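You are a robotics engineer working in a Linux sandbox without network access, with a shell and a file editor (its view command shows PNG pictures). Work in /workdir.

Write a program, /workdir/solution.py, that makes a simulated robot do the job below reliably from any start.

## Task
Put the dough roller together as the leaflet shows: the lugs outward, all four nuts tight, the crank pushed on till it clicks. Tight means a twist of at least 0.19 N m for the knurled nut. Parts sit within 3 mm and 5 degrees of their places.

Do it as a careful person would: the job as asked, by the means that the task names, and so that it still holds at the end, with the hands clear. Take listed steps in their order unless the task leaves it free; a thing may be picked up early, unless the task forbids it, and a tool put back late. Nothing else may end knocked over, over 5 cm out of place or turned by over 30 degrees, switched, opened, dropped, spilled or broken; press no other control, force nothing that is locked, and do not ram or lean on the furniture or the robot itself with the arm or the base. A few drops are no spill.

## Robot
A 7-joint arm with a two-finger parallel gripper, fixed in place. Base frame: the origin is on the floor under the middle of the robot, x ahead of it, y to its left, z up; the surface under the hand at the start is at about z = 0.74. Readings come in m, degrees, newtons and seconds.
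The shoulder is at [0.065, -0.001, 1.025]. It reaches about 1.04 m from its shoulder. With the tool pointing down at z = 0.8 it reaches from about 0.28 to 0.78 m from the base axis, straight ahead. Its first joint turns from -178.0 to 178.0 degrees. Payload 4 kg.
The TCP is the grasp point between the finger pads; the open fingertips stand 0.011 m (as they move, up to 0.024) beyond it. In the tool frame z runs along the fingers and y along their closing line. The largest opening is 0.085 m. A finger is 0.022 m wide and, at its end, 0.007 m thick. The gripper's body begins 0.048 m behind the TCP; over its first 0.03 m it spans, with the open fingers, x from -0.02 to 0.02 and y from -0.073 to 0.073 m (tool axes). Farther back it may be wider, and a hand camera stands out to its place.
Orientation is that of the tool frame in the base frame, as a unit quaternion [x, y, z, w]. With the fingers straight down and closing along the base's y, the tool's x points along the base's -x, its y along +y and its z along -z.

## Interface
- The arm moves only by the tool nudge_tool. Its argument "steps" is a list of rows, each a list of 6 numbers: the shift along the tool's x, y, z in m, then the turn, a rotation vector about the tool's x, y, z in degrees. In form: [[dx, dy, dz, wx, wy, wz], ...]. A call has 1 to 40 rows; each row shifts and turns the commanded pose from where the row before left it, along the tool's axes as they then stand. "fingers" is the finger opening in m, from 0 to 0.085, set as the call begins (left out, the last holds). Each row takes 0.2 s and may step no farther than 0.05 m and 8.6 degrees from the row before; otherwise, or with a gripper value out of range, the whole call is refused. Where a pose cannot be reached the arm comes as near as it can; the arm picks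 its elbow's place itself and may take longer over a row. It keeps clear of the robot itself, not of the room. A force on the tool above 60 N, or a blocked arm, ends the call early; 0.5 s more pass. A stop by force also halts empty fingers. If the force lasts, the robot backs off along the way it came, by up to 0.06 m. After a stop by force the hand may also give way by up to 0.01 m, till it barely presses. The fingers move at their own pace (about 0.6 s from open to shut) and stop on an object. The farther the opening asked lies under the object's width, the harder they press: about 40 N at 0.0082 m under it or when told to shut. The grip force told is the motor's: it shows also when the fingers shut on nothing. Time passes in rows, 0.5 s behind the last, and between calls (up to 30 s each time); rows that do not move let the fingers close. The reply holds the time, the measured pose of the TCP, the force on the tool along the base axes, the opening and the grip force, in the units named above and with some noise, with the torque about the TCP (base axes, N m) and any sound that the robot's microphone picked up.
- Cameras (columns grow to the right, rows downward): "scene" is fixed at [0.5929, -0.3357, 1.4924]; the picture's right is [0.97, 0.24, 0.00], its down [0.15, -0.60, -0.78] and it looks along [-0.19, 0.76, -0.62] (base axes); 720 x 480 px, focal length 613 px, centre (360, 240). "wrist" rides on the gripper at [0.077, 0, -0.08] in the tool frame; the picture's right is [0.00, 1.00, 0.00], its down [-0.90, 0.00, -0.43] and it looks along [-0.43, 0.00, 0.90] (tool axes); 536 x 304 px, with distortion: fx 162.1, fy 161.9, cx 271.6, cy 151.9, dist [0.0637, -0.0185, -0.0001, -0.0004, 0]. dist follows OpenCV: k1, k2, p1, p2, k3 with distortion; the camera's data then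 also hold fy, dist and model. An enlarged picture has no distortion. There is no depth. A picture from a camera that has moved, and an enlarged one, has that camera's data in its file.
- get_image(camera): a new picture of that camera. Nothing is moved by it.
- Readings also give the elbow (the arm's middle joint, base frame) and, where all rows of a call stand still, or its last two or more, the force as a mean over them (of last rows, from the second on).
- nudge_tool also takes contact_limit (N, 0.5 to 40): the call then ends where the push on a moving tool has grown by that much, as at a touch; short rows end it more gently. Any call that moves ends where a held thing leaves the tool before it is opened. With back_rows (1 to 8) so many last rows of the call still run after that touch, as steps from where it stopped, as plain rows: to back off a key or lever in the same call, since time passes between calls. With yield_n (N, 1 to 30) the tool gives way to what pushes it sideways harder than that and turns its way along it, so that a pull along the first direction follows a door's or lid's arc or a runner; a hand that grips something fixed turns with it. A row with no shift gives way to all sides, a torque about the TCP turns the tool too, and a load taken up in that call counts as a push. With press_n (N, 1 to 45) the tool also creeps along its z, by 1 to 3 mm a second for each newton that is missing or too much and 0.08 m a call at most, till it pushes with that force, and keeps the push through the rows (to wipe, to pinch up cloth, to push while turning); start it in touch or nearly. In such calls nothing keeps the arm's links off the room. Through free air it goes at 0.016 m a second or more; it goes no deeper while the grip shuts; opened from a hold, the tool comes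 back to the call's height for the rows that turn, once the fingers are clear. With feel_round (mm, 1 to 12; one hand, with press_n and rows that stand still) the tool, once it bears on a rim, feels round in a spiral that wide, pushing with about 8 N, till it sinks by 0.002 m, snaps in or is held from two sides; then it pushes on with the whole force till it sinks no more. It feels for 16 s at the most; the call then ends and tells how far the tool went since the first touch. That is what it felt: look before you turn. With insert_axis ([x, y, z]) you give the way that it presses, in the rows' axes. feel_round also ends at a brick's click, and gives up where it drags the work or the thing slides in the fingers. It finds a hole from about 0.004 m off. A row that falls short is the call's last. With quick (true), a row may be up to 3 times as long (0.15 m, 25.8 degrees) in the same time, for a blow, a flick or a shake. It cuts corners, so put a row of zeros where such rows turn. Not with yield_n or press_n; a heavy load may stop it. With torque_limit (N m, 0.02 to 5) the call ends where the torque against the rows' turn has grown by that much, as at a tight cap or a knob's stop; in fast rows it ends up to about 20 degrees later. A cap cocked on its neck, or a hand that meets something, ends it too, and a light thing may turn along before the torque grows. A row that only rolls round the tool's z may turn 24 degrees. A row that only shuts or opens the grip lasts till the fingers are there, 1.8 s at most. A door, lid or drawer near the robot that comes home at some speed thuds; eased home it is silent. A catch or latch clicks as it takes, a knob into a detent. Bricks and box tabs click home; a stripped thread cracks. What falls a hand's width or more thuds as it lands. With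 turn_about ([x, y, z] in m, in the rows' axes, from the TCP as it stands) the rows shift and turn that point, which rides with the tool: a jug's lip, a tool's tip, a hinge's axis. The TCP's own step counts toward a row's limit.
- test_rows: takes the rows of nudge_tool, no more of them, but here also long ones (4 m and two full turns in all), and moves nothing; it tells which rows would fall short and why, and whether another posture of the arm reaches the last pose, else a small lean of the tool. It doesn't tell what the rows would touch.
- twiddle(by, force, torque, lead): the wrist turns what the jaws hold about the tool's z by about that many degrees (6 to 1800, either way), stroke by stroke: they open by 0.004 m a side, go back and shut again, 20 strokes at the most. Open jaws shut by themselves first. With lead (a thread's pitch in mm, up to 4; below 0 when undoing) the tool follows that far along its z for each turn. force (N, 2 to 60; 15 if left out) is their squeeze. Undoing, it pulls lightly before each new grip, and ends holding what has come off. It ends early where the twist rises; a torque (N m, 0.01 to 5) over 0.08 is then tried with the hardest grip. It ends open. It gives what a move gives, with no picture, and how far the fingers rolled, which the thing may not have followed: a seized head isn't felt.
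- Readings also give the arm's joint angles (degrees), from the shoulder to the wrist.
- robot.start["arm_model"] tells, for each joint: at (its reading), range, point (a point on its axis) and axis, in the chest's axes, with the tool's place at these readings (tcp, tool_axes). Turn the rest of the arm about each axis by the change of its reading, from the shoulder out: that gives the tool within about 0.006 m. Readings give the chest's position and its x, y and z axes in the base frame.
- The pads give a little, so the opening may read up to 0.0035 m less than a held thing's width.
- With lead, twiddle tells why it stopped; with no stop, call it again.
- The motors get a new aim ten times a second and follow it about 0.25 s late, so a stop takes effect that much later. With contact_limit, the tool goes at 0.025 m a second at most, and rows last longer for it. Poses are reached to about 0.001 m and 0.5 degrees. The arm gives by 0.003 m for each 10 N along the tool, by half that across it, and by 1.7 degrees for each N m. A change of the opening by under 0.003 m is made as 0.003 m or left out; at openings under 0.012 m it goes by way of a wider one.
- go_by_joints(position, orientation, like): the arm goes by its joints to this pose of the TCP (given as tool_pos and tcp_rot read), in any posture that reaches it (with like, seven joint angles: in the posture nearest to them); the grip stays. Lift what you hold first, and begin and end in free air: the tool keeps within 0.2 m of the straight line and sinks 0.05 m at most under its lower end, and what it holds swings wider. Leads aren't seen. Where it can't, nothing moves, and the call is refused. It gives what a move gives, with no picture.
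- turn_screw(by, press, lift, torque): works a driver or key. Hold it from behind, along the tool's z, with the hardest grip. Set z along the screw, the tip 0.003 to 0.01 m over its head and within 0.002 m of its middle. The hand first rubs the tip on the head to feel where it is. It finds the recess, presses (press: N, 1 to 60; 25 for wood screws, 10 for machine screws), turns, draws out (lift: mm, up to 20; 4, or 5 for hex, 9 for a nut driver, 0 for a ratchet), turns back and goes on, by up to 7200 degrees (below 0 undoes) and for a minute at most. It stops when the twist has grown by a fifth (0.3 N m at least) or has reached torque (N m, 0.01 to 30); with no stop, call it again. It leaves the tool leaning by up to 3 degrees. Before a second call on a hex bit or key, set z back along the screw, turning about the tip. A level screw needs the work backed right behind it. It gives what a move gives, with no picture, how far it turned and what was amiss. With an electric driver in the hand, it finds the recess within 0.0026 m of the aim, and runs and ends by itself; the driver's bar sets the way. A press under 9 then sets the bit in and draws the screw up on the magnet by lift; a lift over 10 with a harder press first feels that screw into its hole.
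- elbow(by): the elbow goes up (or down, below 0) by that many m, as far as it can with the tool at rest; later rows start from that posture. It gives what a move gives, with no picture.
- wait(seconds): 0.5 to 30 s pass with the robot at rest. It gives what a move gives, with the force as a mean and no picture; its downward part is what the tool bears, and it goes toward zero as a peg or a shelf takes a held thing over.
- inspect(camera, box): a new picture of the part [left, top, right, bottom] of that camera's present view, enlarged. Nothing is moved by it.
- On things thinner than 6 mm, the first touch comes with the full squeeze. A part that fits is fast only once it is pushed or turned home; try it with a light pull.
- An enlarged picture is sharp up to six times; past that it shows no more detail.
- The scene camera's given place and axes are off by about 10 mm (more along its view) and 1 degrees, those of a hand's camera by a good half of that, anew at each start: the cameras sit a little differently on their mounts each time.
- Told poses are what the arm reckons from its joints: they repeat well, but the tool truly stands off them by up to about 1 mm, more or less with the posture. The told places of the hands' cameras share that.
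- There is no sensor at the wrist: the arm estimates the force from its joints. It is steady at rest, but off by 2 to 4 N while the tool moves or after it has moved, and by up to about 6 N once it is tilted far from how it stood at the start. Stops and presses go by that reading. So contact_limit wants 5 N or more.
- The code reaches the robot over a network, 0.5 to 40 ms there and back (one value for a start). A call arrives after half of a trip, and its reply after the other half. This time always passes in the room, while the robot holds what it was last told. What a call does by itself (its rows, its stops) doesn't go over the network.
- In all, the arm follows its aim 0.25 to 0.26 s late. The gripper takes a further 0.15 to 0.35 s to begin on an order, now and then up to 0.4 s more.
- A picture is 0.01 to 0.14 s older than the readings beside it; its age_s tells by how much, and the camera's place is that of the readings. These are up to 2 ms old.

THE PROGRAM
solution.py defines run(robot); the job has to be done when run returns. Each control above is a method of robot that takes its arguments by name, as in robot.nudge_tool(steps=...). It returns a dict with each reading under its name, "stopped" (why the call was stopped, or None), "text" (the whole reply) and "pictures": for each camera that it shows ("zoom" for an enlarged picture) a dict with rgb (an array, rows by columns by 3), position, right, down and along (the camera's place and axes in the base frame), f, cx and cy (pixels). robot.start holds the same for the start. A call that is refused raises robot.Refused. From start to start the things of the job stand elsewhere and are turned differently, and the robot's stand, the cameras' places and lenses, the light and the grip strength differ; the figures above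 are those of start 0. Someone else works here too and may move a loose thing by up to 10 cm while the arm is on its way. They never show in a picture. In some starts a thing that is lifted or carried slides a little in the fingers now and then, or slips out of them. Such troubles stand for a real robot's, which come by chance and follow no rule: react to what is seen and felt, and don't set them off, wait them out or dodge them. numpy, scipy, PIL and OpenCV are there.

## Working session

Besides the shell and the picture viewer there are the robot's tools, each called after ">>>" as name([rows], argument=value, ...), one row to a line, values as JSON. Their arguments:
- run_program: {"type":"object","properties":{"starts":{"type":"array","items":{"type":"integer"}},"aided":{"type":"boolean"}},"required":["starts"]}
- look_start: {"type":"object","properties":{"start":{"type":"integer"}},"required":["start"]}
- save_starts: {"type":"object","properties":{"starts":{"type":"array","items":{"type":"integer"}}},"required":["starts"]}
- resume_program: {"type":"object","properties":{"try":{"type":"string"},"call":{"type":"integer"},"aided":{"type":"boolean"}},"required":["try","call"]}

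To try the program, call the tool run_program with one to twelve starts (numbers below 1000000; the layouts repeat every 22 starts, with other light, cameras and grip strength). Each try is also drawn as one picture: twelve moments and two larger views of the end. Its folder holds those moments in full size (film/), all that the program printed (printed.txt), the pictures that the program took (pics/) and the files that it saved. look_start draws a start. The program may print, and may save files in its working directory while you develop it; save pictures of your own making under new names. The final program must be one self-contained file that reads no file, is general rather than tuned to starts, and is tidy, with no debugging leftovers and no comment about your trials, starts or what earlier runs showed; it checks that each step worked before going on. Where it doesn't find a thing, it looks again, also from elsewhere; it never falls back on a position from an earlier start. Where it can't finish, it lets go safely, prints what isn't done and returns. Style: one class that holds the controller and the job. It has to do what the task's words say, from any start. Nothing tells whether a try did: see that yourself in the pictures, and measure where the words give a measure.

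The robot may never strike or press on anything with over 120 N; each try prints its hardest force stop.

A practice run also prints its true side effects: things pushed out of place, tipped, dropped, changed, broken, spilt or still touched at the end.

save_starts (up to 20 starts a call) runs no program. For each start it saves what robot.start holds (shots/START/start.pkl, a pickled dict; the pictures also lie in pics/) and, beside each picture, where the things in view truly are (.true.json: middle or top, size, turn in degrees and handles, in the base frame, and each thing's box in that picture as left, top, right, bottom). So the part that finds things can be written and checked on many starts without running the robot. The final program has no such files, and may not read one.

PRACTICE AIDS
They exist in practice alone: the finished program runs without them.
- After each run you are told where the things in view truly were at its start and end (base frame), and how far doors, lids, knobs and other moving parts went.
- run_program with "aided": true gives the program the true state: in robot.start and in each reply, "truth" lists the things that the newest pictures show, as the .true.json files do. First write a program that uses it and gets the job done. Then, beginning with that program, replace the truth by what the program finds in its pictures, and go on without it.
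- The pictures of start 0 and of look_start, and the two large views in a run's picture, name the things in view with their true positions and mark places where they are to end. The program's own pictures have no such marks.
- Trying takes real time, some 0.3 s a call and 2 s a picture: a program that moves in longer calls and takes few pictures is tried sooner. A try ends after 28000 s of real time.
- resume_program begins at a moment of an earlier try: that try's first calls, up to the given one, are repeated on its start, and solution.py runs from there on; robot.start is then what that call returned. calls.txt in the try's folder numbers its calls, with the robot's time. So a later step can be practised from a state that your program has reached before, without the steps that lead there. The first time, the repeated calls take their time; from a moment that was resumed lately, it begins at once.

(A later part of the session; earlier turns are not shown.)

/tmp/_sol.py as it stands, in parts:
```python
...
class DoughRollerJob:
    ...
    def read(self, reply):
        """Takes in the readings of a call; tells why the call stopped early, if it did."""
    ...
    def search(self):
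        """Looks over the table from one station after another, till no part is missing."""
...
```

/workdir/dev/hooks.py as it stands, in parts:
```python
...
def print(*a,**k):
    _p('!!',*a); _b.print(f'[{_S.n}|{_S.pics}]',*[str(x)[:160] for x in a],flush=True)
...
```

```bash
cd /workdir && show(){ grep -a -B$3 -A$4 "$2" runs/030_start$1/log.txt | grep -av "settled\|\. elbow\|carried t\|recognise 1" | sed "s/{'by': \([0-9]*\).0, 'force': 15.0, 'torque': \([0-9.]*\), 'lead': 1.0}/\1 \2/; s/fingers rolled/rolled/" | cut -c1-270; }; show 2019 "could not be turned" 16 14; echo; show 2023 "did not get tight" 22 12
```

```text
[449|111] route 20 0.2s [78.0, 35.0, 0.0, 107.0, -0.0, 38.0, -3.0] [60.0, 35.0, 0.0, 69.0, 0.0, 76.0, 75.0]
[455|112] sight_held share 0.58 0.58 165 moved [-0.1, -0.0, 0.1] -0.3 0.3s [-97.4, 28.3, 185.3] yaw 105.0 tilt 0.2 err [0.6, -1.3, -1.3] yaw 59.7 vs 175.0 tilt 0
[455|112] sight_frame share 0.46 45 x [0.24, -0.13, 0.17, 0.01, 0.08, 0.01]
[456|112] short 17.16 off [0.06, -0.27, 17.16] F [-0.7, 0.6, -0.0]
[457|112] short 4.96 off [0.12, -0.06, 4.96] F [1.0, -1.1, 3.4]
[458|112]    . twiddle 0 360 0.304 t 826.5 F [1.0, 0.5, -0.4] T [0.17, 0.01, 0.43] op 0.0383 0.0 j [74.0, 37.0, 26.0, 75.0, -17.0, 70.0, -92.0] | rolled: 360.0 / strokes: 3
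[458|112] short 4.66 off [0.97, -0.34, 4.66] F [0.3, 1.1, -0.4]
[459|112]    . twiddle 0 360 0.304 t 859.7 F [0.6, -0.9, -0.9] T [0.2, -0.06, 0.18] op 0.0383 0.0 j [68.0, 36.0, 15.0, 76.0, -10.0, 69.0, -97.0] | rolled: 360.0 / strokes: 4
[459|112] short 3.96 off [0.27, -0.34, 3.96] F [1.1, -0.2, -0.9]
[460|112]    . twiddle 0 360 0.304 t 892.5 F [0.0, 0.1, 0.1] T [0.1, -0.04, 0.19] op 0.0383 0.0 j [68.0, 36.0, 15.0, 76.0, -9.0, 68.0, -98.0] | rolled: 360.0 / strokes: 4
[460|112] short 3.56 off [0.9, -0.55, 3.56] F [-0.1, 0.1, 0.1]
[462|112]    . twiddle 0 360 0.304 t 957.6 F [0.8, 0.5, 0.1] T [-0.12, -0.11, 0.31] op 0.0 22.4 j [98.0, 54.0, 79.0, 81.0, -54.0, 86.0, 1.0] | rolled: 317.0 / strokes: 8 / stopped: the grip shut on nothing
[462|112] !! nut: the nut could not be turned (the grip shut on nothing)
[468|113] sight_frame share 0.46 135 x [-0.22, 0.05, 0.05, 0.37, 0.06, 0.25]
[468|113] sight_seated nut [0.54, 0.54, 0.54, 0.2, 0.18] ([-0.12, -0.18, 1.93], 0.27, 'err [0.2, -0.1, -0.7] yaw 59.8 vs -133.0 tilt 0')
[471|113] short 1.76 off [-0.37, 0.01, 1.76] F [-0.2, -0.6, 0.4]
[472|113]    . twiddle 0 360 0.304 t 995.9 F [0.4, -0.5, 0.1] T [0.24, 0.11, 0.34] op 0.0389 0.0 j [73.0, 38.0, 25.0, 75.0, -16.0, 70.0, -93.0] | rolled: 360.0 / strokes: 3
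[472|113] short 0.46 off [0.41, -0.2, 0.46] F [0.6, -0.1, 0.1]
[473|113]    . twiddle 0 360 0.304 t 1028.5 F [0.9, 0.2, 0.0] T [0.06, 0.28, 0.25] op 0.0389 0.0 j [68.0, 37.0, 16.0, 76.0, -10.0, 68.0, -98.0] | rolled: 360.0 / strokes: 4
[473|113] short 0.26 off [0.62, 0.29, 0.26] F [0.5, 0.8, -0.0]
[474|113]    . twiddle 0 360 0.304 t 1053.9 F [0.6, -0.1, -0.6] T [0.23, -0.09, 0.37] op 0.0392 0.0 j [55.0, 37.0, -7.0, 75.0, 4.0, 68.0, -18.0] | rolled: 91.0 / strokes: 4 / stopped: the twist at the wrist rose to the torque asked for
[474|113] short 0.26 off [0.9, -0.13, 0.26] F [0.5, 0.4, -0.6]
[475|113]    . twiddle 0 90 0.456 t 1070.5 F [0.9, 1.1, -1.6] T [0.0, 0.23, 0.24] op 0.0383 0.1 j [66.0, 37.0, 12.0, 75.0, -8.0, 69.0, -101.0] | rolled: 90.0 / strokes: 3
[475|113] short 0.46 off [0.97, -0.2, 0.46] F [-0.1, 1.4, -1.6]
[476|113]    . twiddle 0 360 0.304 t 1081.9 F [-0.1, -0.1, 0.1] T [0.09, 0.0, 0.31] op 0.0383 0.1 j [66.0, 37.0, 12.0, 75.0, -8.0, 69.0, -103.0] | rolled: 1.0 / strokes: 2 / stopped: the twist at the wrist rose to the torque asked for
[476|113] short 0.46 off [0.69, -0.2, 0.46] F [0.0, -0.1, 0.1]
[477|113]    . twiddle 0 90 0.456 t 1098.1 F [-0.2, -1.0, 0.5] T [0.35, -0.06, 0.39] op 0.0383 0.1 j [70.0, 37.0, 19.0, 75.0, -13.0, 70.0, -129.0] | rolled: 90.0 / strokes: 2

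[560|131] choose nut seat w26 cost 5 at [-88.9, -112.7, 0.0] yaw 45.0 tilt 0.0 lean 0>-58 j4 108 j6 32 j7 56 1.8s
[567|133] sight_lying True [0.63, 0.64] [-90.4, -112.1, 0.3] yaw 43.2 tilt 0.0 err [-0.7, 0.6, 1.0] yaw -1.8 vs -152.0 tilt 0
[572|134] sight_held share 0.69 0.71 154 moved [0.3, -0.2, 0.1] 2.8 0.2s [-90.0, -111.5, 40.7] yaw 44.9 tilt 2.8 err [-0.9, 0.4, 0.4] yaw -0.1 vs -152.0 tilt 0
[572|134] route 26 0.4s [49.0, 35.0, 0.0, 107.0, 0.0, 38.0, 56.0] [50.0, 40.0, 0.0, 60.0, 3.0, 81.0, 84.0]
[577|135] sight_held share 0.66 0.66 154 moved [-0.1, -0.0, 0.2] -2.1 0.2s [-96.6, 29.6, 185.5] yaw 75.3 tilt 2.5 err [-1.1, 0.6, 0.1] yaw 30.3 vs -122.0 tilt 3
[577|135] sight_frame share 0.74 27 x [-0.02, 0.06, 0.45, -0.2, -0.04, 0.01]
[579|136] sight_held share 0.67 0.67 155 moved [-0.1, 0.0, 0.2] -0.4 0.3s [-96.6, 29.8, 186.3] yaw 74.9 tilt 0.3 err [-0.8, 0.6, -0.1] yaw 30.0 vs -122.0 tilt 0
[579|136] sight_frame share 0.57 37 x [0.0, 0.24, 0.58, -0.43, -0.04, -0.22]
[580|136] short 17.57 off [0.23, -0.21, 17.57] F [-1.8, -0.6, 0.1]
[581|136] short 2.37 off [-0.34, -0.34, 2.37] F [-2.2, 0.1, -1.0]
[582|136]    . twiddle 0 360 0.304 t 1051.2 F [-1.7, 0.2, 0.2] T [-0.15, -0.32, 0.1] op 0.0384 0.0 j [59.0, 42.0, 21.0, 66.0, -14.0, 75.0, -84.0] | rolled: 360.0 / strokes: 3
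[582|136] short 0.97 off [-0.2, -0.48, 0.97] F [-1.3, -1.1, 0.2]
[583|136]    . twiddle 0 360 0.304 t 1083.6 F [-1.1, -0.4, -0.6] T [-0.07, -0.04, 0.06] op 0.0384 0.0 j [57.0, 42.0, 16.0, 65.0, -10.0, 75.0, -87.0] | rolled: 360.0 / strokes: 4
[583|136] short -0.93 off [-0.41, -0.27, -0.93] F [-0.5, -1.1, -0.6]
[584|136]    . twiddle 0 360 0.304 t 1115.8 F [-0.9, 0.5, 0.1] T [-0.36, -0.02, 0.16] op 0.0384 0.0 j [56.0, 42.0, 13.0, 65.0, -9.0, 75.0, -88.0] | rolled: 360.0 / strokes: 4
[584|136] short -2.63 off [-1.05, -0.2, -2.63] F [-1.0, -0.3, 0.1]
[585|136]    . twiddle 0 360 0.304 t 1147.7 F [-1.0, -0.9, 0.7] T [0.0, 0.05, -0.02] op 0.0384 0.0 j [55.0, 43.0, 12.0, 64.0, -8.0, 76.0, -89.0] | rolled: 360.0 / strokes: 3
[585|136] short -2.83 off [0.15, -0.41, -2.83] F [-0.1, -1.3, 0.7]
[586|136]    . twiddle 0 360 0.304 t 1179.3 F [-0.6, 0.7, -0.1] T [-0.2, -0.03, 0.09] op 0.0384 0.0 j [55.0, 43.0, 12.0, 63.0, -7.0, 77.0, -90.0] | rolled: 360.0 / strokes: 3
[586|136] short -4.13 off [0.15, -0.55, -4.13] F [-0.9, 0.1, -0.1]
[586|136] !! nut: the nut did not get tight
[592|137] sight_frame share 0.47 116 x [0.0, 0.41, 0.07, -0.01, -0.08, -0.05]
[592|137] sight_seated nut [0.62, 0.65, 0.2, 0.21, 0.2] ([-0.28, -0.19, 0.94], 0.27, 'err [-0.9, 0.3, 0.5] yaw 30.0 vs -121.0 tilt 0')
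[595|137] short 0.87 off [0.08, -0.48, 0.87] F [-1.1, -0.8, -0.2]
[596|137]    . twiddle 0 360 0.304 t 1221.7 F [-0.3, 1.1, 0.2] T [-0.48, -0.01, 0.38] op 0.0384 0.2 j [61.0, 42.0, 25.0, 66.0, -17.0, 75.0, -83.0] | rolled: 360.0 / strokes: 3
[596|137] short -0.33 off [-0.41, -0.27, -0.33] F [-1.0, 0.6, 0.2]
[597|137]    . twiddle 0 360 0.304 t 1246.4 F [-1.8, 0.1, -1.3] T [-0.17, -0.17, 0.2] op 0.0384 0.1 j [51.0, 41.0, 4.0, 66.0, -2.0, 73.0, -18.0] | rolled: 97.0 / strokes: 4 / stopped: the twist at the wrist rose to the torque asked for
[597|137] short -0.63 off [-0.7, -0.98, -0.63] F [-1.3, -1.2, -1.3]
[598|137]    . twiddle 0 90 0.456 t 1255.0 F [-0.4, 1.5, -0.2] T [-0.26, 0.07, 0.16] op 0.0384 0.1 j [58.0, 42.0, 19.0, 67.0, -13.0, 74.0, -101.0] | rolled: 90.0 / strokes: 2
[598|137] short -0.73 off [-0.2, -0.77, -0.73] F [-1.3, 0.8, -0.2]
[599|137]    . twiddle 0 360 0.304 t 1266.4 F [-2.2, -1.5, 0.3] T [0.07, -0.2, 0.1] op 0.0384 0.0 j [58.0, 42.0, 19.0, 67.0, -13.0, 74.0, -103.0] | rolled: 1.0 / strokes: 2 / stopped: the twist at the wrist rose to the torque asked for
[599|137] short -0.83 off [0.43, -0.84, -0.83] F [-0.5, -2.6, 0.3]
[600|137]    . twiddle 0 90 0.456 t 1282.2 F [-1.6, -0.9, 0.0] T [-0.01, -0.07, 0.0] op 0.0384 0.1 j [62.0, 43.0, 25.0, 66.0, -17.0, 75.0, -130.0] | rolled: 90.0 / strokes: 2
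--
[708|161] sight_held share 0.72 0.72 158 moved [0.1, -0.1, -0.2] 1.9 0.3s [96.9, -28.9, 185.3] yaw 150.3 tilt 1.7 err [-0.2, 0.0, 0.0] yaw 105.3 vs 93.0 tilt 1
[708|161] sight_frame share 0.94 24 x [-0.35, 0.39, -0.0, -0.18, -0.09, 0.07]
[709|161] short 17.48 off [-0.09, 0.1, 17.48] F [-1.6, -2.1, -0.0]
[710|161] short 5.38 off [-0.03, -0.53, 5.38] F [-3.4, -3.8, 4.0]
[711|161]    . twiddle 0 360 0.304 t 1698.7 F [-1.9, 0.8, -0.7] T [-0.21, -0.21, 0.16] op 0.0384 0.1 j [43.0, 38.0, 25.0, 75.0, -13.0, 71.0, -94.0] | rolled: 360.0 / strokes: 3
[711|161] short 2.68 off [-0.03, -0.67, 2.68] F [-1.9, -0.8, -0.7]
[712|161]    . twiddle 0 360 0.304 t 1731.2 F [-0.6, 1.1, -1.1] T [-0.2, -0.07, 0.27] op 0.0384 0.0 j [42.0, 38.0, 22.0, 74.0, -11.0, 72.0, -95.0] | rolled: 360.0 / strokes: 4
[712|161] short 0.88 off [-0.31, -0.25, 0.88] F [-1.2, 0.4, -1.1]
[713|161]    . twiddle 0 360 0.304 t 1763.3 F [-1.0, 0.5, -1.5] T [-0.22, 0.11, 0.09] op 0.0384 0.1 j [40.0, 38.0, 20.0, 73.0, -10.0, 73.0, -96.0] | rolled: 360.0 / strokes: 4
[713|161] short -0.82 off [0.61, -0.6, -0.82] F [-1.1, -0.4, -1.5]
[714|161]    . twiddle 0 360 0.304 t 1797.0 F [-0.3, 0.5, -1.5] T [-0.22, 0.0, 0.15] op 0.0384 0.1 j [42.0, 39.0, 23.0, 73.0, -12.0, 73.0, -95.0] | rolled: 360.0 / strokes: 4
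[714|161] short -2.32 off [0.04, -0.17, -2.32] F [-0.6, 0.1, -1.5]
[715|161]    . twiddle 0 360 0.304 t 1829.5 F [-0.5, 0.8, -1.4] T [-0.21, -0.01, 0.06] op 0.0384 0.1 j [41.0, 39.0, 21.0, 72.0, -11.0, 73.0, -96.0] | rolled: 360.0 / strokes: 4
[715|161] short -3.62 off [0.46, -0.46, -3.62] F [-0.9, 0.2, -1.4]
[716|161]    . twiddle 0 360 0.304 t 1871.9 F [-2.0, -0.9, -2.6] T [0.01, 0.01, -0.01] op 0.0384 0.1 j [39.0, 38.0, 17.0, 73.0, -8.0, 72.0, -75.0] | rolled: 319.0 / strokes: 5 / stopped: it turns too hard, or the strokes slip, at about 0.27 N m
[716|161] short -4.02 off [0.68, -0.67, -4.02] F [-0.8, -2.0, -2.6]
[717|161]    . twiddle 0 90 0.456 t 1889.8 F [-1.1, -0.3, -1.6] T [-0.08, -0.07, 0.13] op 0.0379 0.1 j [49.0, 41.0, 37.0, 74.0, -22.0, 74.0, -157.0] | rolled: 90.0 / strokes: 3
[717|161] short -4.02 off [0.39, -0.53, -4.02] F [-0.6, -1.0, -1.6]
[717|161] !! nut: the nut did not get tight
[723|162] sight_frame share 0.72 133 x [0.56, 0.47, -0.07, -0.19, -0.59, 0.44]
[723|162] sight_seated nut [0.59, 0.6, 0.18, 0.25, 0.24] ([-0.3, -0.04, -0.17], 0.77, 'err [-0.6, 0.3, 0.5] yaw 105.0 vs 66.0 tilt 0')
[726|162] short -0.52 off [-0.03, -0.53, -0.52] F [-1.5, -3.9, -0.4]
[727|162]    . twiddle 0 360 0.304 t 1924.0 F [-1.3, 0.3, -1.6] T [-0.15, -0.15, 0.09] op 0.0389 0.1 j [28.0, 37.0, -2.0, 75.0, 4.0, 69.0, 72.0] | rolled: 1.0 / strokes: 2 / stopped: the twist at the wrist rose to the torque asked for
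[727|162] short -0.52 off [-0.31, -0.39, -0.52] F [-1.1, -0.7, -1.6]
[728|162]    . twiddle 0 90 0.456 t 1932.6 F [-1.1, 2.7, -1.8] T [-0.57, 0.06, 0.16] op 0.0389 0.1 j [34.0, 36.0, 8.0, 75.0, -3.0, 69.0, -12.0] | rolled: 90.0 / strokes: 2
[728|162] short -0.42 off [0.39, -0.81, -0.42] F [-2.7, 1.1, -1.8]
[729|162]    . twiddle 0 360 0.304 t 1945.3 F [-0.8, -0.1, -0.3] T [-0.14, 0.01, 0.17] op 0.0384 0.0 j [38.0, 36.0, 14.0, 76.0, -7.0, 69.0, -37.0] | rolled: 21.0 / strokes: 2 / stopped: the twist at the wrist rose to the torque asked for
[729|162] short -0.32 off [0.47, -1.02, -0.32] F [-0.5, -0.6, -0.3]
[730|162]    . twiddle 0 90 0.456 t 1962.9 F [-1.3, -0.7, -0.1] T [-0.16, -0.08, 0.13] op 0.0384 0.0 j [42.0, 37.0, 23.0, 76.0, -12.0, 69.0, -94.0] | rolled: 90.0 / strokes: 3
[734|163] sight_frame share 0.65 212 x [-0.15, -0.59, -0.11, -0.2, 0.24, -0.18]
[734|163] sight_seated nut [0.62, 0.62, 0.19, 0.19, 0.16] ([0.15, 0.16, -0.59], 0.85, 'err [-0.1, 0.1, 0.1] yaw 105.0 vs 64.0 tilt 0')
```

```bash
cd /workdir && show(){ grep -a -B$3 -A$4 "$2" runs/030_start$1/log.txt | grep -av "\. elbow\|carried t\|recognise 1" | sed "s/'insert_axis.*}//; s/ T \[[^]]*\]//; s/ j \[[^]]*\]//" | cut -c1-200; }; show 2024 "did not go in" 22 12; echo; show 2027 "did not go in" 22 12
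```

```text
[212| 62] sight_held share 0.83 0.83 315 moved [0.2, -0.2, -0.3] 0.0 0.3s [-96.9, 1.0, 160.1] yaw 180.0 tilt 0.1 err [1.2, -1.4, 0.9] yaw 135.6 vs 135.0 tilt 0
[212| 62] sight_frame share 0.7 190 x [0.2, 0.91, -0.19, 0.08, 1.25, 0.0]
[214| 62] settled [-0.12, 0.03, 0.33] 0.21 lean 10>180 j4 56 j6 82 j7 -117
[214| 62] short 70.33 off [-0.12, 0.03, 70.33] F [1.9, -1.4, 0.4]
[215| 62]    . nudge_tool 19 {'contact_limit': 6.0} t 376.9 F [-0.6, -2.9, 1.3] op 0.0152 38.5 | stopped in row 15: touch
[215| 62] short 21.83 off [-0.18, -0.46, 21.83] F [1.6, -2.5, 1.3]
[216| 62] short 23.33 off [0.1, -0.18, 23.33] F [3.9, -3.9, -0.8]
[217| 62]    . nudge_tool 7 {'contact_limit': 6.0} t 379.0 F [0.0, -4.2, 0.6] op 0.0152 39.2 | stopped in row 3: touch
[217| 62] short 21.83 off [0.17, -0.53, 21.83] F [2.9, -3.0, 0.6]
[218| 62]    . nudge_tool 3 {'press_n': 8.0, 'feel_round': 3.0,  t 396.2 F [-1.4, -2.5, 7.9] op 0.0152 38.3 | the tool went since the first touch: [-0.0004, -0.0006, -0.0007]
[218| 62] short 21.13 off [-0.05, -1.03, 21.13] F [0.7, -2.8, 7.9]
[219| 62]    . nudge_tool 7 {'contact_limit': 6.0} t 397.3 F [-0.1, -3.4, 1.2] op 0.0152 39.1 | stopped in row 3: touch
[219| 62] short 21.13 off [-0.05, -1.03, 21.13] F [2.3, -2.5, 1.2]
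[220| 62] short 21.93 off [0.16, -1.38, 21.93] F [2.8, 0.2, -1.0]
[221| 62]    . nudge_tool 7 {'contact_limit': 6.0} t 399.4 F [1.4, -3.4, 1.8] op 0.0152 39.0 | stopped in row 3: touch
[221| 62] short 21.13 off [-0.05, -1.31, 21.13] F [3.4, -1.4, 1.8]
[222| 62]    . nudge_tool 7 {'contact_limit': 6.0} t 400.5 F [1.5, -3.5, 1.4] op 0.0152 38.5 | stopped in row 3: touch
[222| 62] short 21.13 off [0.02, -1.38, 21.13] F [3.5, -1.5, 1.4]
[222| 62] !! spacer: the spacer did not go in
[225| 63] sight_held share 0.81 0.82 316 moved [0.0, -0.2, -0.1] -0.1 0.3s [-97.2, 1.0, 288.5] yaw 179.8 tilt 0.2 err [2.1, -1.2, 0.3] yaw 135.4 vs 135.0 tilt 1
[228| 64] sight_held share 0.85 0.85 314 moved [0.0, 0.0, -0.0] -0.0 0.3s [-97.2, 0.2, 159.8] yaw -179.7 tilt 0.1 err [1.5, -0.8, 0.5] yaw 135.8 vs 136.0 tilt 1
[228| 64] sight_frame share 0.71 191 x [-0.01, 1.08, -0.0, 0.03, 1.27, 0.02]
[230| 64] settled [0.3, 0.14, -0.23] 0.22 lean 10>180 j4 56 j6 82 j7 -118
[230| 64] short 69.77 off [0.3, 0.14, 69.77] F [2.7, -1.0, 0.8]
[231| 64]    . nudge_tool 19 {'contact_limit': 6.0} t 416.4 F [-0.4, -2.9, 1.2] op 0.0152 38.3 | stopped in row 15: touch
[231| 64] short 21.17 off [0.17, -0.56, 21.17] F [1.7, -2.4, 1.2]
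[232| 64] short 21.97 off [0.03, -0.42, 21.97] F [3.4, -2.8, -1.7]
[233| 64]    . nudge_tool 7 {'contact_limit': 6.0} t 418.5 F [-1.1, -5.1, 1.2] op 0.0152 39.0 | stopped in row 3: touch
[233| 64] short 17.97 off [0.1, -0.49, 17.97] F [2.8, -4.4, 1.2]
[234| 64]    . nudge_tool 3 {'press_n': 8.0, 'feel_round': 3.0,  t 437.7 F [-10.7, 1.9, 7.8] op 0.0149 39.1 | the tool went since the first touch: [0.0003, -0.0006, -0.0003]
[234| 64] short 0.27 off [0.74, -0.7, 0.27] F [-9.0, -6.1, 7.8]
--
[355| 93] sight_frame share 0.46 118 x [0.23, -1.24, -1.49, 0.16, 0.2, -0.26]
[360| 93] settled [-0.6, -0.11, -0.05] 0.19 lean 10>-180 j4 75 j6 68 j7 84
[360| 93] short 26.95 off [-0.6, -0.11, 26.95] F [1.3, -0.2, 1.1]
[361| 93]    . nudge_tool 8 {'contact_limit': 6.0} t 691.1 F [0.4, -1.3, 1.2] op 0.0152 39.4 | stopped in row 8: touch
[361| 93] short 1.45 off [-0.81, -0.18, 1.45] F [1.2, -0.6, 1.2]
[365| 94] sight_frame share 0.47 155 x [0.02, -1.42, -2.06, -0.01, 0.36, -0.32]
[365| 94] sight_seated pressure block [0.89, 0.89, 0.3, 0.24, 0.14, 0.16, 0.14, 0.9] ([-0.61, -0.72, 2.04], 0.29, 'err [0.8, 0.7, 1.7] yaw -44.4 vs -45.0 tilt 0')
[368| 94] short 3.65 off [-0.02, 0.45, 3.65] F [0.5, -4.2, 1.1]
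[369| 94]    . nudge_tool 2 {'contact_limit': 6.0} t 701.3 F [-1.1, -1.8, 1.4] op 0.0149 39.2 | stopped in row 2: touch
[369| 94] short 3.75 off [-0.02, 0.31, 3.75] F [0.5, -2.1, 1.4]
[370| 94] short 5.45 off [0.26, 0.31, 5.45] F [-0.1, -3.9, 0.3]
[371| 94]    . nudge_tool 3 {'contact_limit': 6.0} t 703.6 F [-3.3, -3.0, 0.1] op 0.0149 38.8 | stopped in row 3: touch
[371| 94] short 3.65 off [0.19, 0.24, 3.65] F [-0.3, -4.5, 0.1]
[372| 94]    . nudge_tool 3 {'press_n': 8.0, 'feel_round': 3.0,  t 720.8 F [-4.8, 0.4, 5.3] op 0.0149 38.9 | the tool went since the first touch: [-0.0012, -0.0012, -0.0004]
[372| 94] short 3.15 off [0.45, -1.6, 3.15] F [-3.7, -3.1, 5.3]
[373| 94]    . nudge_tool 2 {'contact_limit': 6.0} t 721.9 F [-1.1, -1.1, 0.8] op 0.0149 38.9 | stopped in row 2: touch
[373| 94] short 3.15 off [0.46, -1.18, 3.15] F [-0.0, -1.6, 0.8]
[374| 94] short 4.45 off [0.38, -1.53, 4.45] F [-0.2, 0.6, 0.1]
[375| 94]    . nudge_tool 2 {'contact_limit': 6.0} t 724.0 F [-0.8, -1.6, 0.8] op 0.0149 38.9 | stopped in row 2: touch
[375| 94] short 3.25 off [0.38, -1.25, 3.25] F [0.5, -1.7, 0.8]
[376| 94]    . nudge_tool 2 {'contact_limit': 6.0} t 725.1 F [-1.1, -2.1, 1.0] op 0.0149 38.9 | stopped in row 2: touch
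[376| 94] short 3.25 off [0.53, -1.25, 3.25] F [0.7, -2.3, 1.0]
[376| 94] !! pressure block: the pressure block did not go in
[379| 95] sight_held share 0.73 0.73 312 moved [1.2, -0.2, 1.2] 1.2 0.2s [95.4, -0.6, 296.4] yaw -0.2 tilt 1.2 err [0.4, 0.3, -0.1] yaw -44.6 vs -44.0 tilt 1
[381| 96] sight_held share 0.74 0.74 312 moved [0.1, -0.0, -0.1] 0.2 0.4s [97.1, 0.5, 162.8] yaw 0.2 tilt 0.2 err [0.2, -1.0, 0.5] yaw -44.2 vs -44.0 tilt 0
[381| 96] sight_frame share 0.44 116 x [0.25, -1.35, -1.47, 0.25, 0.23, -0.31]
[382| 96] settled [0.16, -0.22, -0.14] 0.22 lean 11>-180 j4 75 j6 69 j7 83
[382| 96] short 26.86 off [0.16, -0.22, 26.86] F [1.1, -2.3, 2.4]
[383| 96]    . nudge_tool 8 {'contact_limit': 6.0} t 735.1 F [0.5, -2.4, 0.9] op 0.0149 38.9 | stopped in row 4: touch
[383| 96] short 20.66 off [0.38, 0.14, 20.66] F [2.0, -1.4, 0.9]
[384| 96] short 22.76 off [0.73, 0.2, 22.76] F [1.8, -1.2, 0.6]
[385| 96]    . nudge_tool 7 {'contact_limit': 6.0} t 737.8 F [-3.1, -1.4, 0.9] op 0.0149 38.7 | stopped in row 6: touch
[385| 96] short 7.86 off [-0.75, -0.13, 7.86] F [-1.2, -3.2, 0.9]
[386| 96]    . nudge_tool 3 {'press_n': 8.0, 'feel_round': 3.0,  t 755.4 F [5.5, 0.4, 7.8] op 0.0149 38.7 | the tool went since the first touch: [-0.0013, -0.0008, -0.0001]
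[386| 96] short 0.96 off [-1.26, -1.75, 0.96] F [3.6, 4.1, 7.8]

[196| 56] sight_held share 0.66 0.66 147 moved [0.1, -0.0, -0.1] -0.1 0.3s [-97.7, 0.6, 159.3] yaw -179.9 tilt 0.2 err [-0.4, 0.2, -0.4] yaw 135.0 vs 135.0 tilt 1
[196| 56] sight_frame share 0.68 67 x [-0.28, -0.02, 0.35, 0.03, -0.03, -0.3]
[197| 56] settled [0.27, 0.12, -0.78] 0.16 lean 9>180 j4 62 j6 80 j7 56
[197| 56] short 69.22 off [0.27, 0.12, 69.22] F [-1.6, 0.3, 0.3]
[198| 56]    . nudge_tool 19 {'contact_limit': 6.0} t 336.6 F [-0.5, 1.0, 1.7] op 0.0148 32.5 | stopped in row 19: touch
[198| 56] short 2.92 off [0.44, 0.05, 2.92] F [-1.1, 0.4, 1.7]
[199| 56] short 3.62 off [0.16, -0.09, 3.62] F [1.3, -0.2, -0.8]
[200| 56]    . nudge_tool 2 {'contact_limit': 6.0} t 338.7 F [-0.9, -2.8, -0.7] op 0.0148 32.7 | stopped in row 2: touch
[200| 56] short 2.42 off [0.09, -0.16, 2.42] F [1.3, -2.6, -0.7]
[201| 56]    . nudge_tool 3 {'press_n': 8.0, 'feel_round': 3.0,  t 349.5 F [0.5, -0.1, 0.0] op 0.0148 32.4 | the tool went since the first touch: [-0.0005, -0.0012, -0.0004] / stopped in row 3: it san
[201| 56] short 2.22 off [0.51, -1.43, 2.22] F [0.4, 0.3, -0.0]
[202| 56]    . nudge_tool 2 {'contact_limit': 6.0} t 350.7 F [-0.2, -0.2, 0.5] op 0.0148 33.1 | stopped in row 2: touch
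[202| 56] short 2.12 off [0.51, -1.43, 2.12] F [0.0, -0.3, 0.5]
[203| 56] short 3.92 off [0.65, -1.29, 3.92] F [1.5, 2.9, -1.0]
[204| 56]    . nudge_tool 2 {'contact_limit': 6.0} t 352.8 F [1.0, 0.3, 0.6] op 0.0148 32.5 | stopped in row 2: touch
[204| 56] short 1.92 off [0.65, -1.43, 1.92] F [0.5, 0.9, 0.6]
[205| 56]    . nudge_tool 2 {'contact_limit': 6.0} t 353.9 F [0.6, -0.8, 0.0] op 0.0148 32.4 | stopped in row 2: touch
[205| 56] short 1.92 off [0.65, -1.43, 1.92] F [1.0, -0.1, -0.0]
[205| 56] !! spacer: the spacer did not go in
[208| 57] sight_held share 0.62 0.62 172 moved [1.5, 0.2, 0.8] -0.3 0.2s [-99.0, 0.4, 285.5] yaw -179.8 tilt 0.6 err [-0.6, 1.0, 0.7] yaw 135.2 vs 135.0 tilt 2
[210| 58] sight_held share 0.64 0.67 172 moved [-0.0, 0.1, 0.1] -0.7 0.2s [-97.0, 0.1, 159.3] yaw -179.8 tilt 0.8 err [-0.4, 0.5, 0.4] yaw 135.2 vs 135.0 tilt 1
[210| 58] sight_frame share 0.67 76 x [-0.23, -0.16, 0.58, 0.11, 0.0, -0.34]
[212| 58] settled [-0.29, 0.19, -0.3] 0.22 lean 8>-180 j4 63 j6 79 j7 56
[212| 58] short 69.7 off [-0.29, 0.19, 69.7] F [-2.1, -0.5, -0.7]
[213| 58]    . nudge_tool 19 {'contact_limit': 6.0} t 369.1 F [-2.5, 2.1, 2.4] op 0.0148 33.2 | stopped in row 19: touch
[213| 58] short 0.8 off [-0.55, 0.12, 0.8] F [-3.3, -0.3, 2.4]
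[217| 59] sight_frame share 0.55 218 x [-0.21, 0.09, 0.76, 0.13, -0.18, 0.13]
[217| 59] sight_seated spacer [0.71, 0.71, 0.4, 0.32, 0.27, 0.26, 0.23, 0.23] ([-0.05, 0.21, 0.5], 0.68, 'err [-0.1, 0.4, -0.2] yaw 134.8 vs 135.0 tilt 0')
[217| 59] == fitted spacer clock 372.8
[217| 59] choose spacer seat w44 cost 8 at [99.0, -123.3, 0.3] yaw 145.1 tilt 0.0 lean 0>-3 j4 118 j6 27 j7 137 0.2s
```

```bash
cd /workdir && python3 - <<'E'
import glob,re,numpy as np
rows=[]
for d in sorted(glob.glob('runs/029_*')+glob.glob('runs/030_*')+glob.glob('runs/027_*')):
    L=open(d+'/log.txt').read().split('\n')
    cal=[l for l in L if 'calibrated' in l][0]
    zs=[];fx=[]
    for i,l in enumerate(L):
        m=re.search(r"sight_seated (.*?) \[.*?\] \((\[.*?\]), ([\d.]+), 'err (\[.*?\])",l)
        if m and m[1]!='crank':
            z=eval(m[2])[2]; zs.append(z)
            if abs(z)>1.2: print('   ',d[5:],m[1],m[2],m[3],m[4],'fitted' if '== fitted' in L[i+1] else 'NOT')
        m=re.search(r"sight_frame share ([\d.]+) (\d+) x (\[.*?\])",l)
        if m and int(m[2])>80: fx.append(eval(m[3])[:3])
    print(d[5:],re.search(r'calibrated (\d) views share ([\d.]+)',cal).groups(),'z range',min(zs),max(zs),'frame dev rms',np.round(np.sqrt(np.mean(np.square(fx),0)),2),cal[cal.rfind('x ['):])
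E
```

```text
    027_start17 nut [-0.21, -0.42, 1.8] 0.21 [0.0, 0.7, -1.2] NOT
027_start17 ('6', '0.78') z range -0.38 1.8 frame dev rms [0.28 0.32 0.52] x [12.1, -0.4, -1.1, 1.0, 0.3, -10.2, 6.4, 1.1, 24.7, 0.0, -2.6, 6.9]
027_start18 ('6', '0.75') z range -1.07 0.73 frame dev rms [0.33 0.45 0.48] x [-6.5, 1.6, -0.7, -1.0, 0.8, 2.2, -2.9, -4.0, 8.6, -1.0, -1.9, -2.3]
    027_start2002 bush [0.96, 0.19, -1.62] 0.82 [0.0, -0.7, -1.8] fitted
027_start2002 ('6', '0.72') z range -1.62 0.75 frame dev rms [0.52 0.86 0.58] x [-0.4, -5.3, 0.2, -0.0, -0.3, -0.7, -1.0, 4.1, -8.1, -4.1, -1.2, 2.1]
    027_start2007 bush [-0.25, 0.47, -2.2] 0.84 [0.5, 0.3, -2.5] fitted
027_start2007 ('6', '0.78') z range -2.2 0.68 frame dev rms [0.37 0.3  0.31] x [6.1, -3.9, -0.1, -1.0, -0.4, 5.8, 4.9, 2.9, -12.8, -3.3, -7.4, -11.1]
    027_start6 bush [-1.0, 0.41, -2.33] 0.82 [-0.6, 1.3, -2.2] fitted
027_start6 ('6', '0.74') z range -2.33 0.77 frame dev rms [0.27 0.36 0.56] x [-4.4, 0.4, 0.7, -0.5, -0.4, -3.6, -0.2, 1.6, -4.6, 2.3, -10.7, 2.6]
    027_start9 driving roller [-0.07, 0.09, -1.28] 0.7 [0.5, 0.5, -0.4] fitted
027_start9 ('6', '0.69') z range -1.28 0.95 frame dev rms [0.31 0.39 0.48] x [13.2, -0.5, -0.0, 0.7, 0.7, -5.3, 6.5, 6.3, -15.9, -1.3, 2.9, 5.5]
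    029_start2002 bush [0.93, 0.39, -1.87] 0.82 [1.2, -1.2, -2.2] fitted
029_start2002 ('6', '0.75') z range -1.87 0.48 frame dev rms [0.4  0.31 0.38] x [-1.8, -5.4, 0.1, -0.8, -0.4, 11.3, -0.4, 5.0, -8.1, -1.3, -2.6, -7.1]
029_start2008 ('6', '0.72') z range -0.83 0.74 frame dev rms [0.4  0.32 0.31] x [-0.3, 1.7, -0.0, -0.4, 0.7, 8.1, 1.7, -6.0, -2.1, -13.9, -6.1, -6.6]
029_start2009 ('6', '0.79') z range -0.96 0.94 frame dev rms [0.37 0.3  0.47] x [-2.5, 2.6, 0.8, -1.6, 0.3, -2.7, -2.2, -2.1, -2.9, -2.2, -3.5, 3.9]
    029_start2010 bush [0.65, 0.41, -2.23] 0.81 [0.5, -1.3, -2.6] fitted
    029_start2010 nut [-0.12, -0.18, -1.41] 0.8 [-0.3, -0.4, -1.8] fitted
029_start2010 ('6', '0.75') z range -2.23 0.6 frame dev rms [0.28 0.22 0.5 ] x [6.2, 0.3, -0.8, -0.2, -0.4, 3.3, 3.1, -2.4, 8.7, -6.0, 5.2, -3.8]
029_start2011 ('6', '0.81') z range -0.65 0.46 frame dev rms [0.22 0.26 0.4 ] x [1.3, 2.5, -0.4, -0.2, 0.3, -13.9, 1.0, -5.3, 12.9, -8.0, -3.1, 8.1]
029_start2012 ('6', '0.69') z range -0.58 0.57 frame dev rms [0.43 0.47 0.41] x [-0.6, 1.9, -0.2, 0.2, -0.4, 0.3, -0.1, -0.8, 3.0, 0.5, -4.0, 1.9]
    029_start2013 bush [-0.18, -0.41, -1.91] 0.84 [-1.2, 0.3, -2.6] fitted
029_start2013 ('6', '0.8') z range -1.91 0.74 frame dev rms [0.38 0.39 0.39] x [-1.3, -5.9, -0.2, -1.8, 0.3, -8.4, -3.0, 6.3, -6.9, 1.0, 1.4, 7.0]
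    029_start2014 bush [-0.0, 0.26, -1.5] 0.8 [-0.8, 0.8, -1.8] fitted
    029_start2014 spacer [0.31, 0.27, 1.32] 0.83 [-0.7, -0.3, 0.9] fitted
029_start2014 ('6', '0.67') z range -1.5 1.32 frame dev rms [0.35 0.33 0.41] x [-7.2, -1.4, -0.1, -0.5, 0.3, -9.7, -6.5, 3.0, -1.1, 3.4, -1.1, 7.0]
029_start2015 ('6', '0.76') z range -0.99 0.73 frame dev rms [0.38 0.22 0.43] x [2.0, -4.1, -0.1, 0.5, -0.6, -4.5, 1.9, 4.7, -8.1, 0.6, 3.3, 5.8]
    029_start2016 bush [-0.08, -0.14, -1.65] 0.79 [-0.7, 1.0, -1.6] fitted
029_start2016 ('6', '0.79') z range -1.65 0.75 frame dev rms [0.28 0.28 0.38] x [6.0, 3.0, -0.7, -0.6, -0.3, 4.6, 2.1, -0.4, 5.7, 11.2, 5.9, -7.5]
    029_start2017 bush [0.89, 0.46, -1.75] 0.82 [0.4, -0.5, -2.3] fitted
    029_start2017 idle roller [0.24, 0.43, -1.22] 0.85 [0.6, -0.9, -0.8] fitted
029_start2017 ('6', '0.81') z range -1.75 0.59 frame dev rms [0.23 0.23 0.43] x [5.9, 4.4, -0.8, -0.9, 0.4, -3.8, 5.5, -0.8, 10.6, 7.5, 1.2, 3.3]
029_start2018 ('6', '0.75') z range -0.97 0.73 frame dev rms [0.21 0.17 0.46] x [0.2, -0.8, -0.2, -0.4, 0.9, -11.1, -1.1, -1.2, -6.5, -5.2, -0.5, 11.1]
    030_start2014 bush [-0.1, 0.28, -2.03] 0.79 [-0.9, 0.6, -1.7] fitted
    030_start2014 spacer [0.3, -0.02, 1.42] 0.83 [-0.0, -0.7, 1.6] fitted
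030_start2014 ('6', '0.68') z range -2.03 1.42 frame dev rms [0.37 0.34 0.35] x [-7.1, -1.9, 0.5, -0.0, 0.2, -8.1, -6.4, 3.6, -1.7, 6.0, -1.6, 6.3]
    030_start2017 bush [0.35, -0.08, -1.28] 0.79 [-0.0, 0.1, -2.3] fitted
030_start2017 ('6', '0.8') z range -1.28 0.38 frame dev rms [0.26 0.27 0.47] x [6.5, 4.2, -1.4, -1.0, 0.2, -3.2, 5.7, -0.7, 11.1, 7.8, 0.6, 2.9]
    030_start2019 bush [-0.95, 0.31, -1.57] 0.82 [0.2, 0.7, -2.2] fitted
    030_start2019 bush [0.89, 0.13, -1.87] 0.81 [0.4, -1.0, -2.5] fitted
    030_start2019 nut [-0.12, -0.18, 1.93] 0.27 [0.2, -0.1, -0.7] NOT
030_start2019 ('6', '0.69') z range -1.87 1.93 frame dev rms [0.29 0.25 0.51] x [-0.5, -1.8, -1.1, 0.4, -0.1, -0.2, 0.0, 1.4, 3.0, -2.0, -1.8, 1.6]
    030_start2020 bush [0.78, 0.41, -1.66] 0.82 [-0.0, -0.3, -2.0] fitted
030_start2020 ('6', '0.77') z range -1.66 0.62 frame dev rms [0.28 0.3  0.47] x [1.0, 4.5, -1.0, -0.2, -0.5, 10.1, 2.4, -0.8, 7.1, 8.6, 0.0, -10.0]
    030_start2021 bush [0.07, 0.07, -1.5] 0.64 [0.3, 0.2, -2.4] fitted
030_start2021 ('6', '0.71') z range -1.5 0.83 frame dev rms [0.33 0.23 0.36] x [-2.4, 0.1, -0.5, -0.8, -0.4, -4.7, -0.1, -1.9, -7.1, -7.1, -0.6, 4.5]
030_start2022 ('6', '0.8') z range -0.81 0.98 frame dev rms [0.34 0.37 0.49] x [-7.3, -2.1, 0.5, -0.9, -0.3, -2.0, -5.5, 3.7, -13.2, 3.0, 3.7, 4.4]
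    030_start2023 bush [-0.45, -0.02, -1.84] 0.79 [-0.7, 0.1, -1.2] fitted
030_start2023 ('6', '0.71') z range -1.84 1.03 frame dev rms [0.45 0.41 0.34] x [-1.1, -4.6, 1.2, -0.7, -0.4, -3.0, -2.7, 0.5, -2.7, -15.1, 6.9, 1.4]
    030_start2024 pressure block [-0.61, -0.72, 2.04] 0.29 [0.8, 0.7, 1.7] NOT
    030_start2024 pressure block [-0.7, -0.62, 1.37] 0.31 [1.7, 0.7, 1.1] fitted
    030_start2024 nut [-0.32, -0.81, -1.43] 0.85 [0.9, 0.4, -1.7] fitted
030_start2024 ('6', '0.68') z range -1.43 2.04 frame dev rms [0.49 1.17 0.8 ] x [3.2, -1.4, -1.0, -0.2, 0.3, 21.0, -0.1, 0.6, 4.9, -3.6, 3.4, -20.5]
    030_start2025 bush [-0.92, 0.02, -1.82] 0.81 [-0.5, 0.6, -2.0] fitted
    030_start2025 bush [0.24, -0.36, -2.82] 0.78 [0.2, 0.5, -3.2] fitted
030_start2025 ('6', '0.71') z range -2.82 0.77 frame dev rms [0.33 0.4  0.5 ] x [-4.3, -4.0, -0.1, -0.2, 0.8, -0.4, -2.7, 2.8, -1.4, -1.6, -6.0, 1.6]
030_start2026 ('6', '0.79') z range -1.12 0.65 frame dev rms [0.27 0.22 0.45] x [1.3, -0.9, -1.2, -1.1, 1.0, -16.0, -1.2, 2.4, 15.4, 4.2, 0.7, 11.0]
    030_start2027 nut [0.23, -0.24, -4.2] 0.7 [-0.4, -0.3, -4.8] NOT
030_start2027 ('6', '0.73') z range -4.2 0.94 frame dev rms [0.33 0.2  0.57] x [-5.0, -10.2, -0.4, -0.0, -0.6, -4.6, -4.0, 4.7, -0.6, -11.7, -8.4, 4.2]
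    030_start2028 bush [-0.59, -0.14, -2.45] 0.8 [-0.4, -0.4, -2.6] fitted
030_start2028 ('6', '0.7') z range -2.45 0.68 frame dev rms [0.36 0.32 0.37] x [-0.8, -5.3, 0.3, -0.6, 0.3, 5.3, -0.2, -0.0, -6.4, -15.6, -5.8, -4.7]
```

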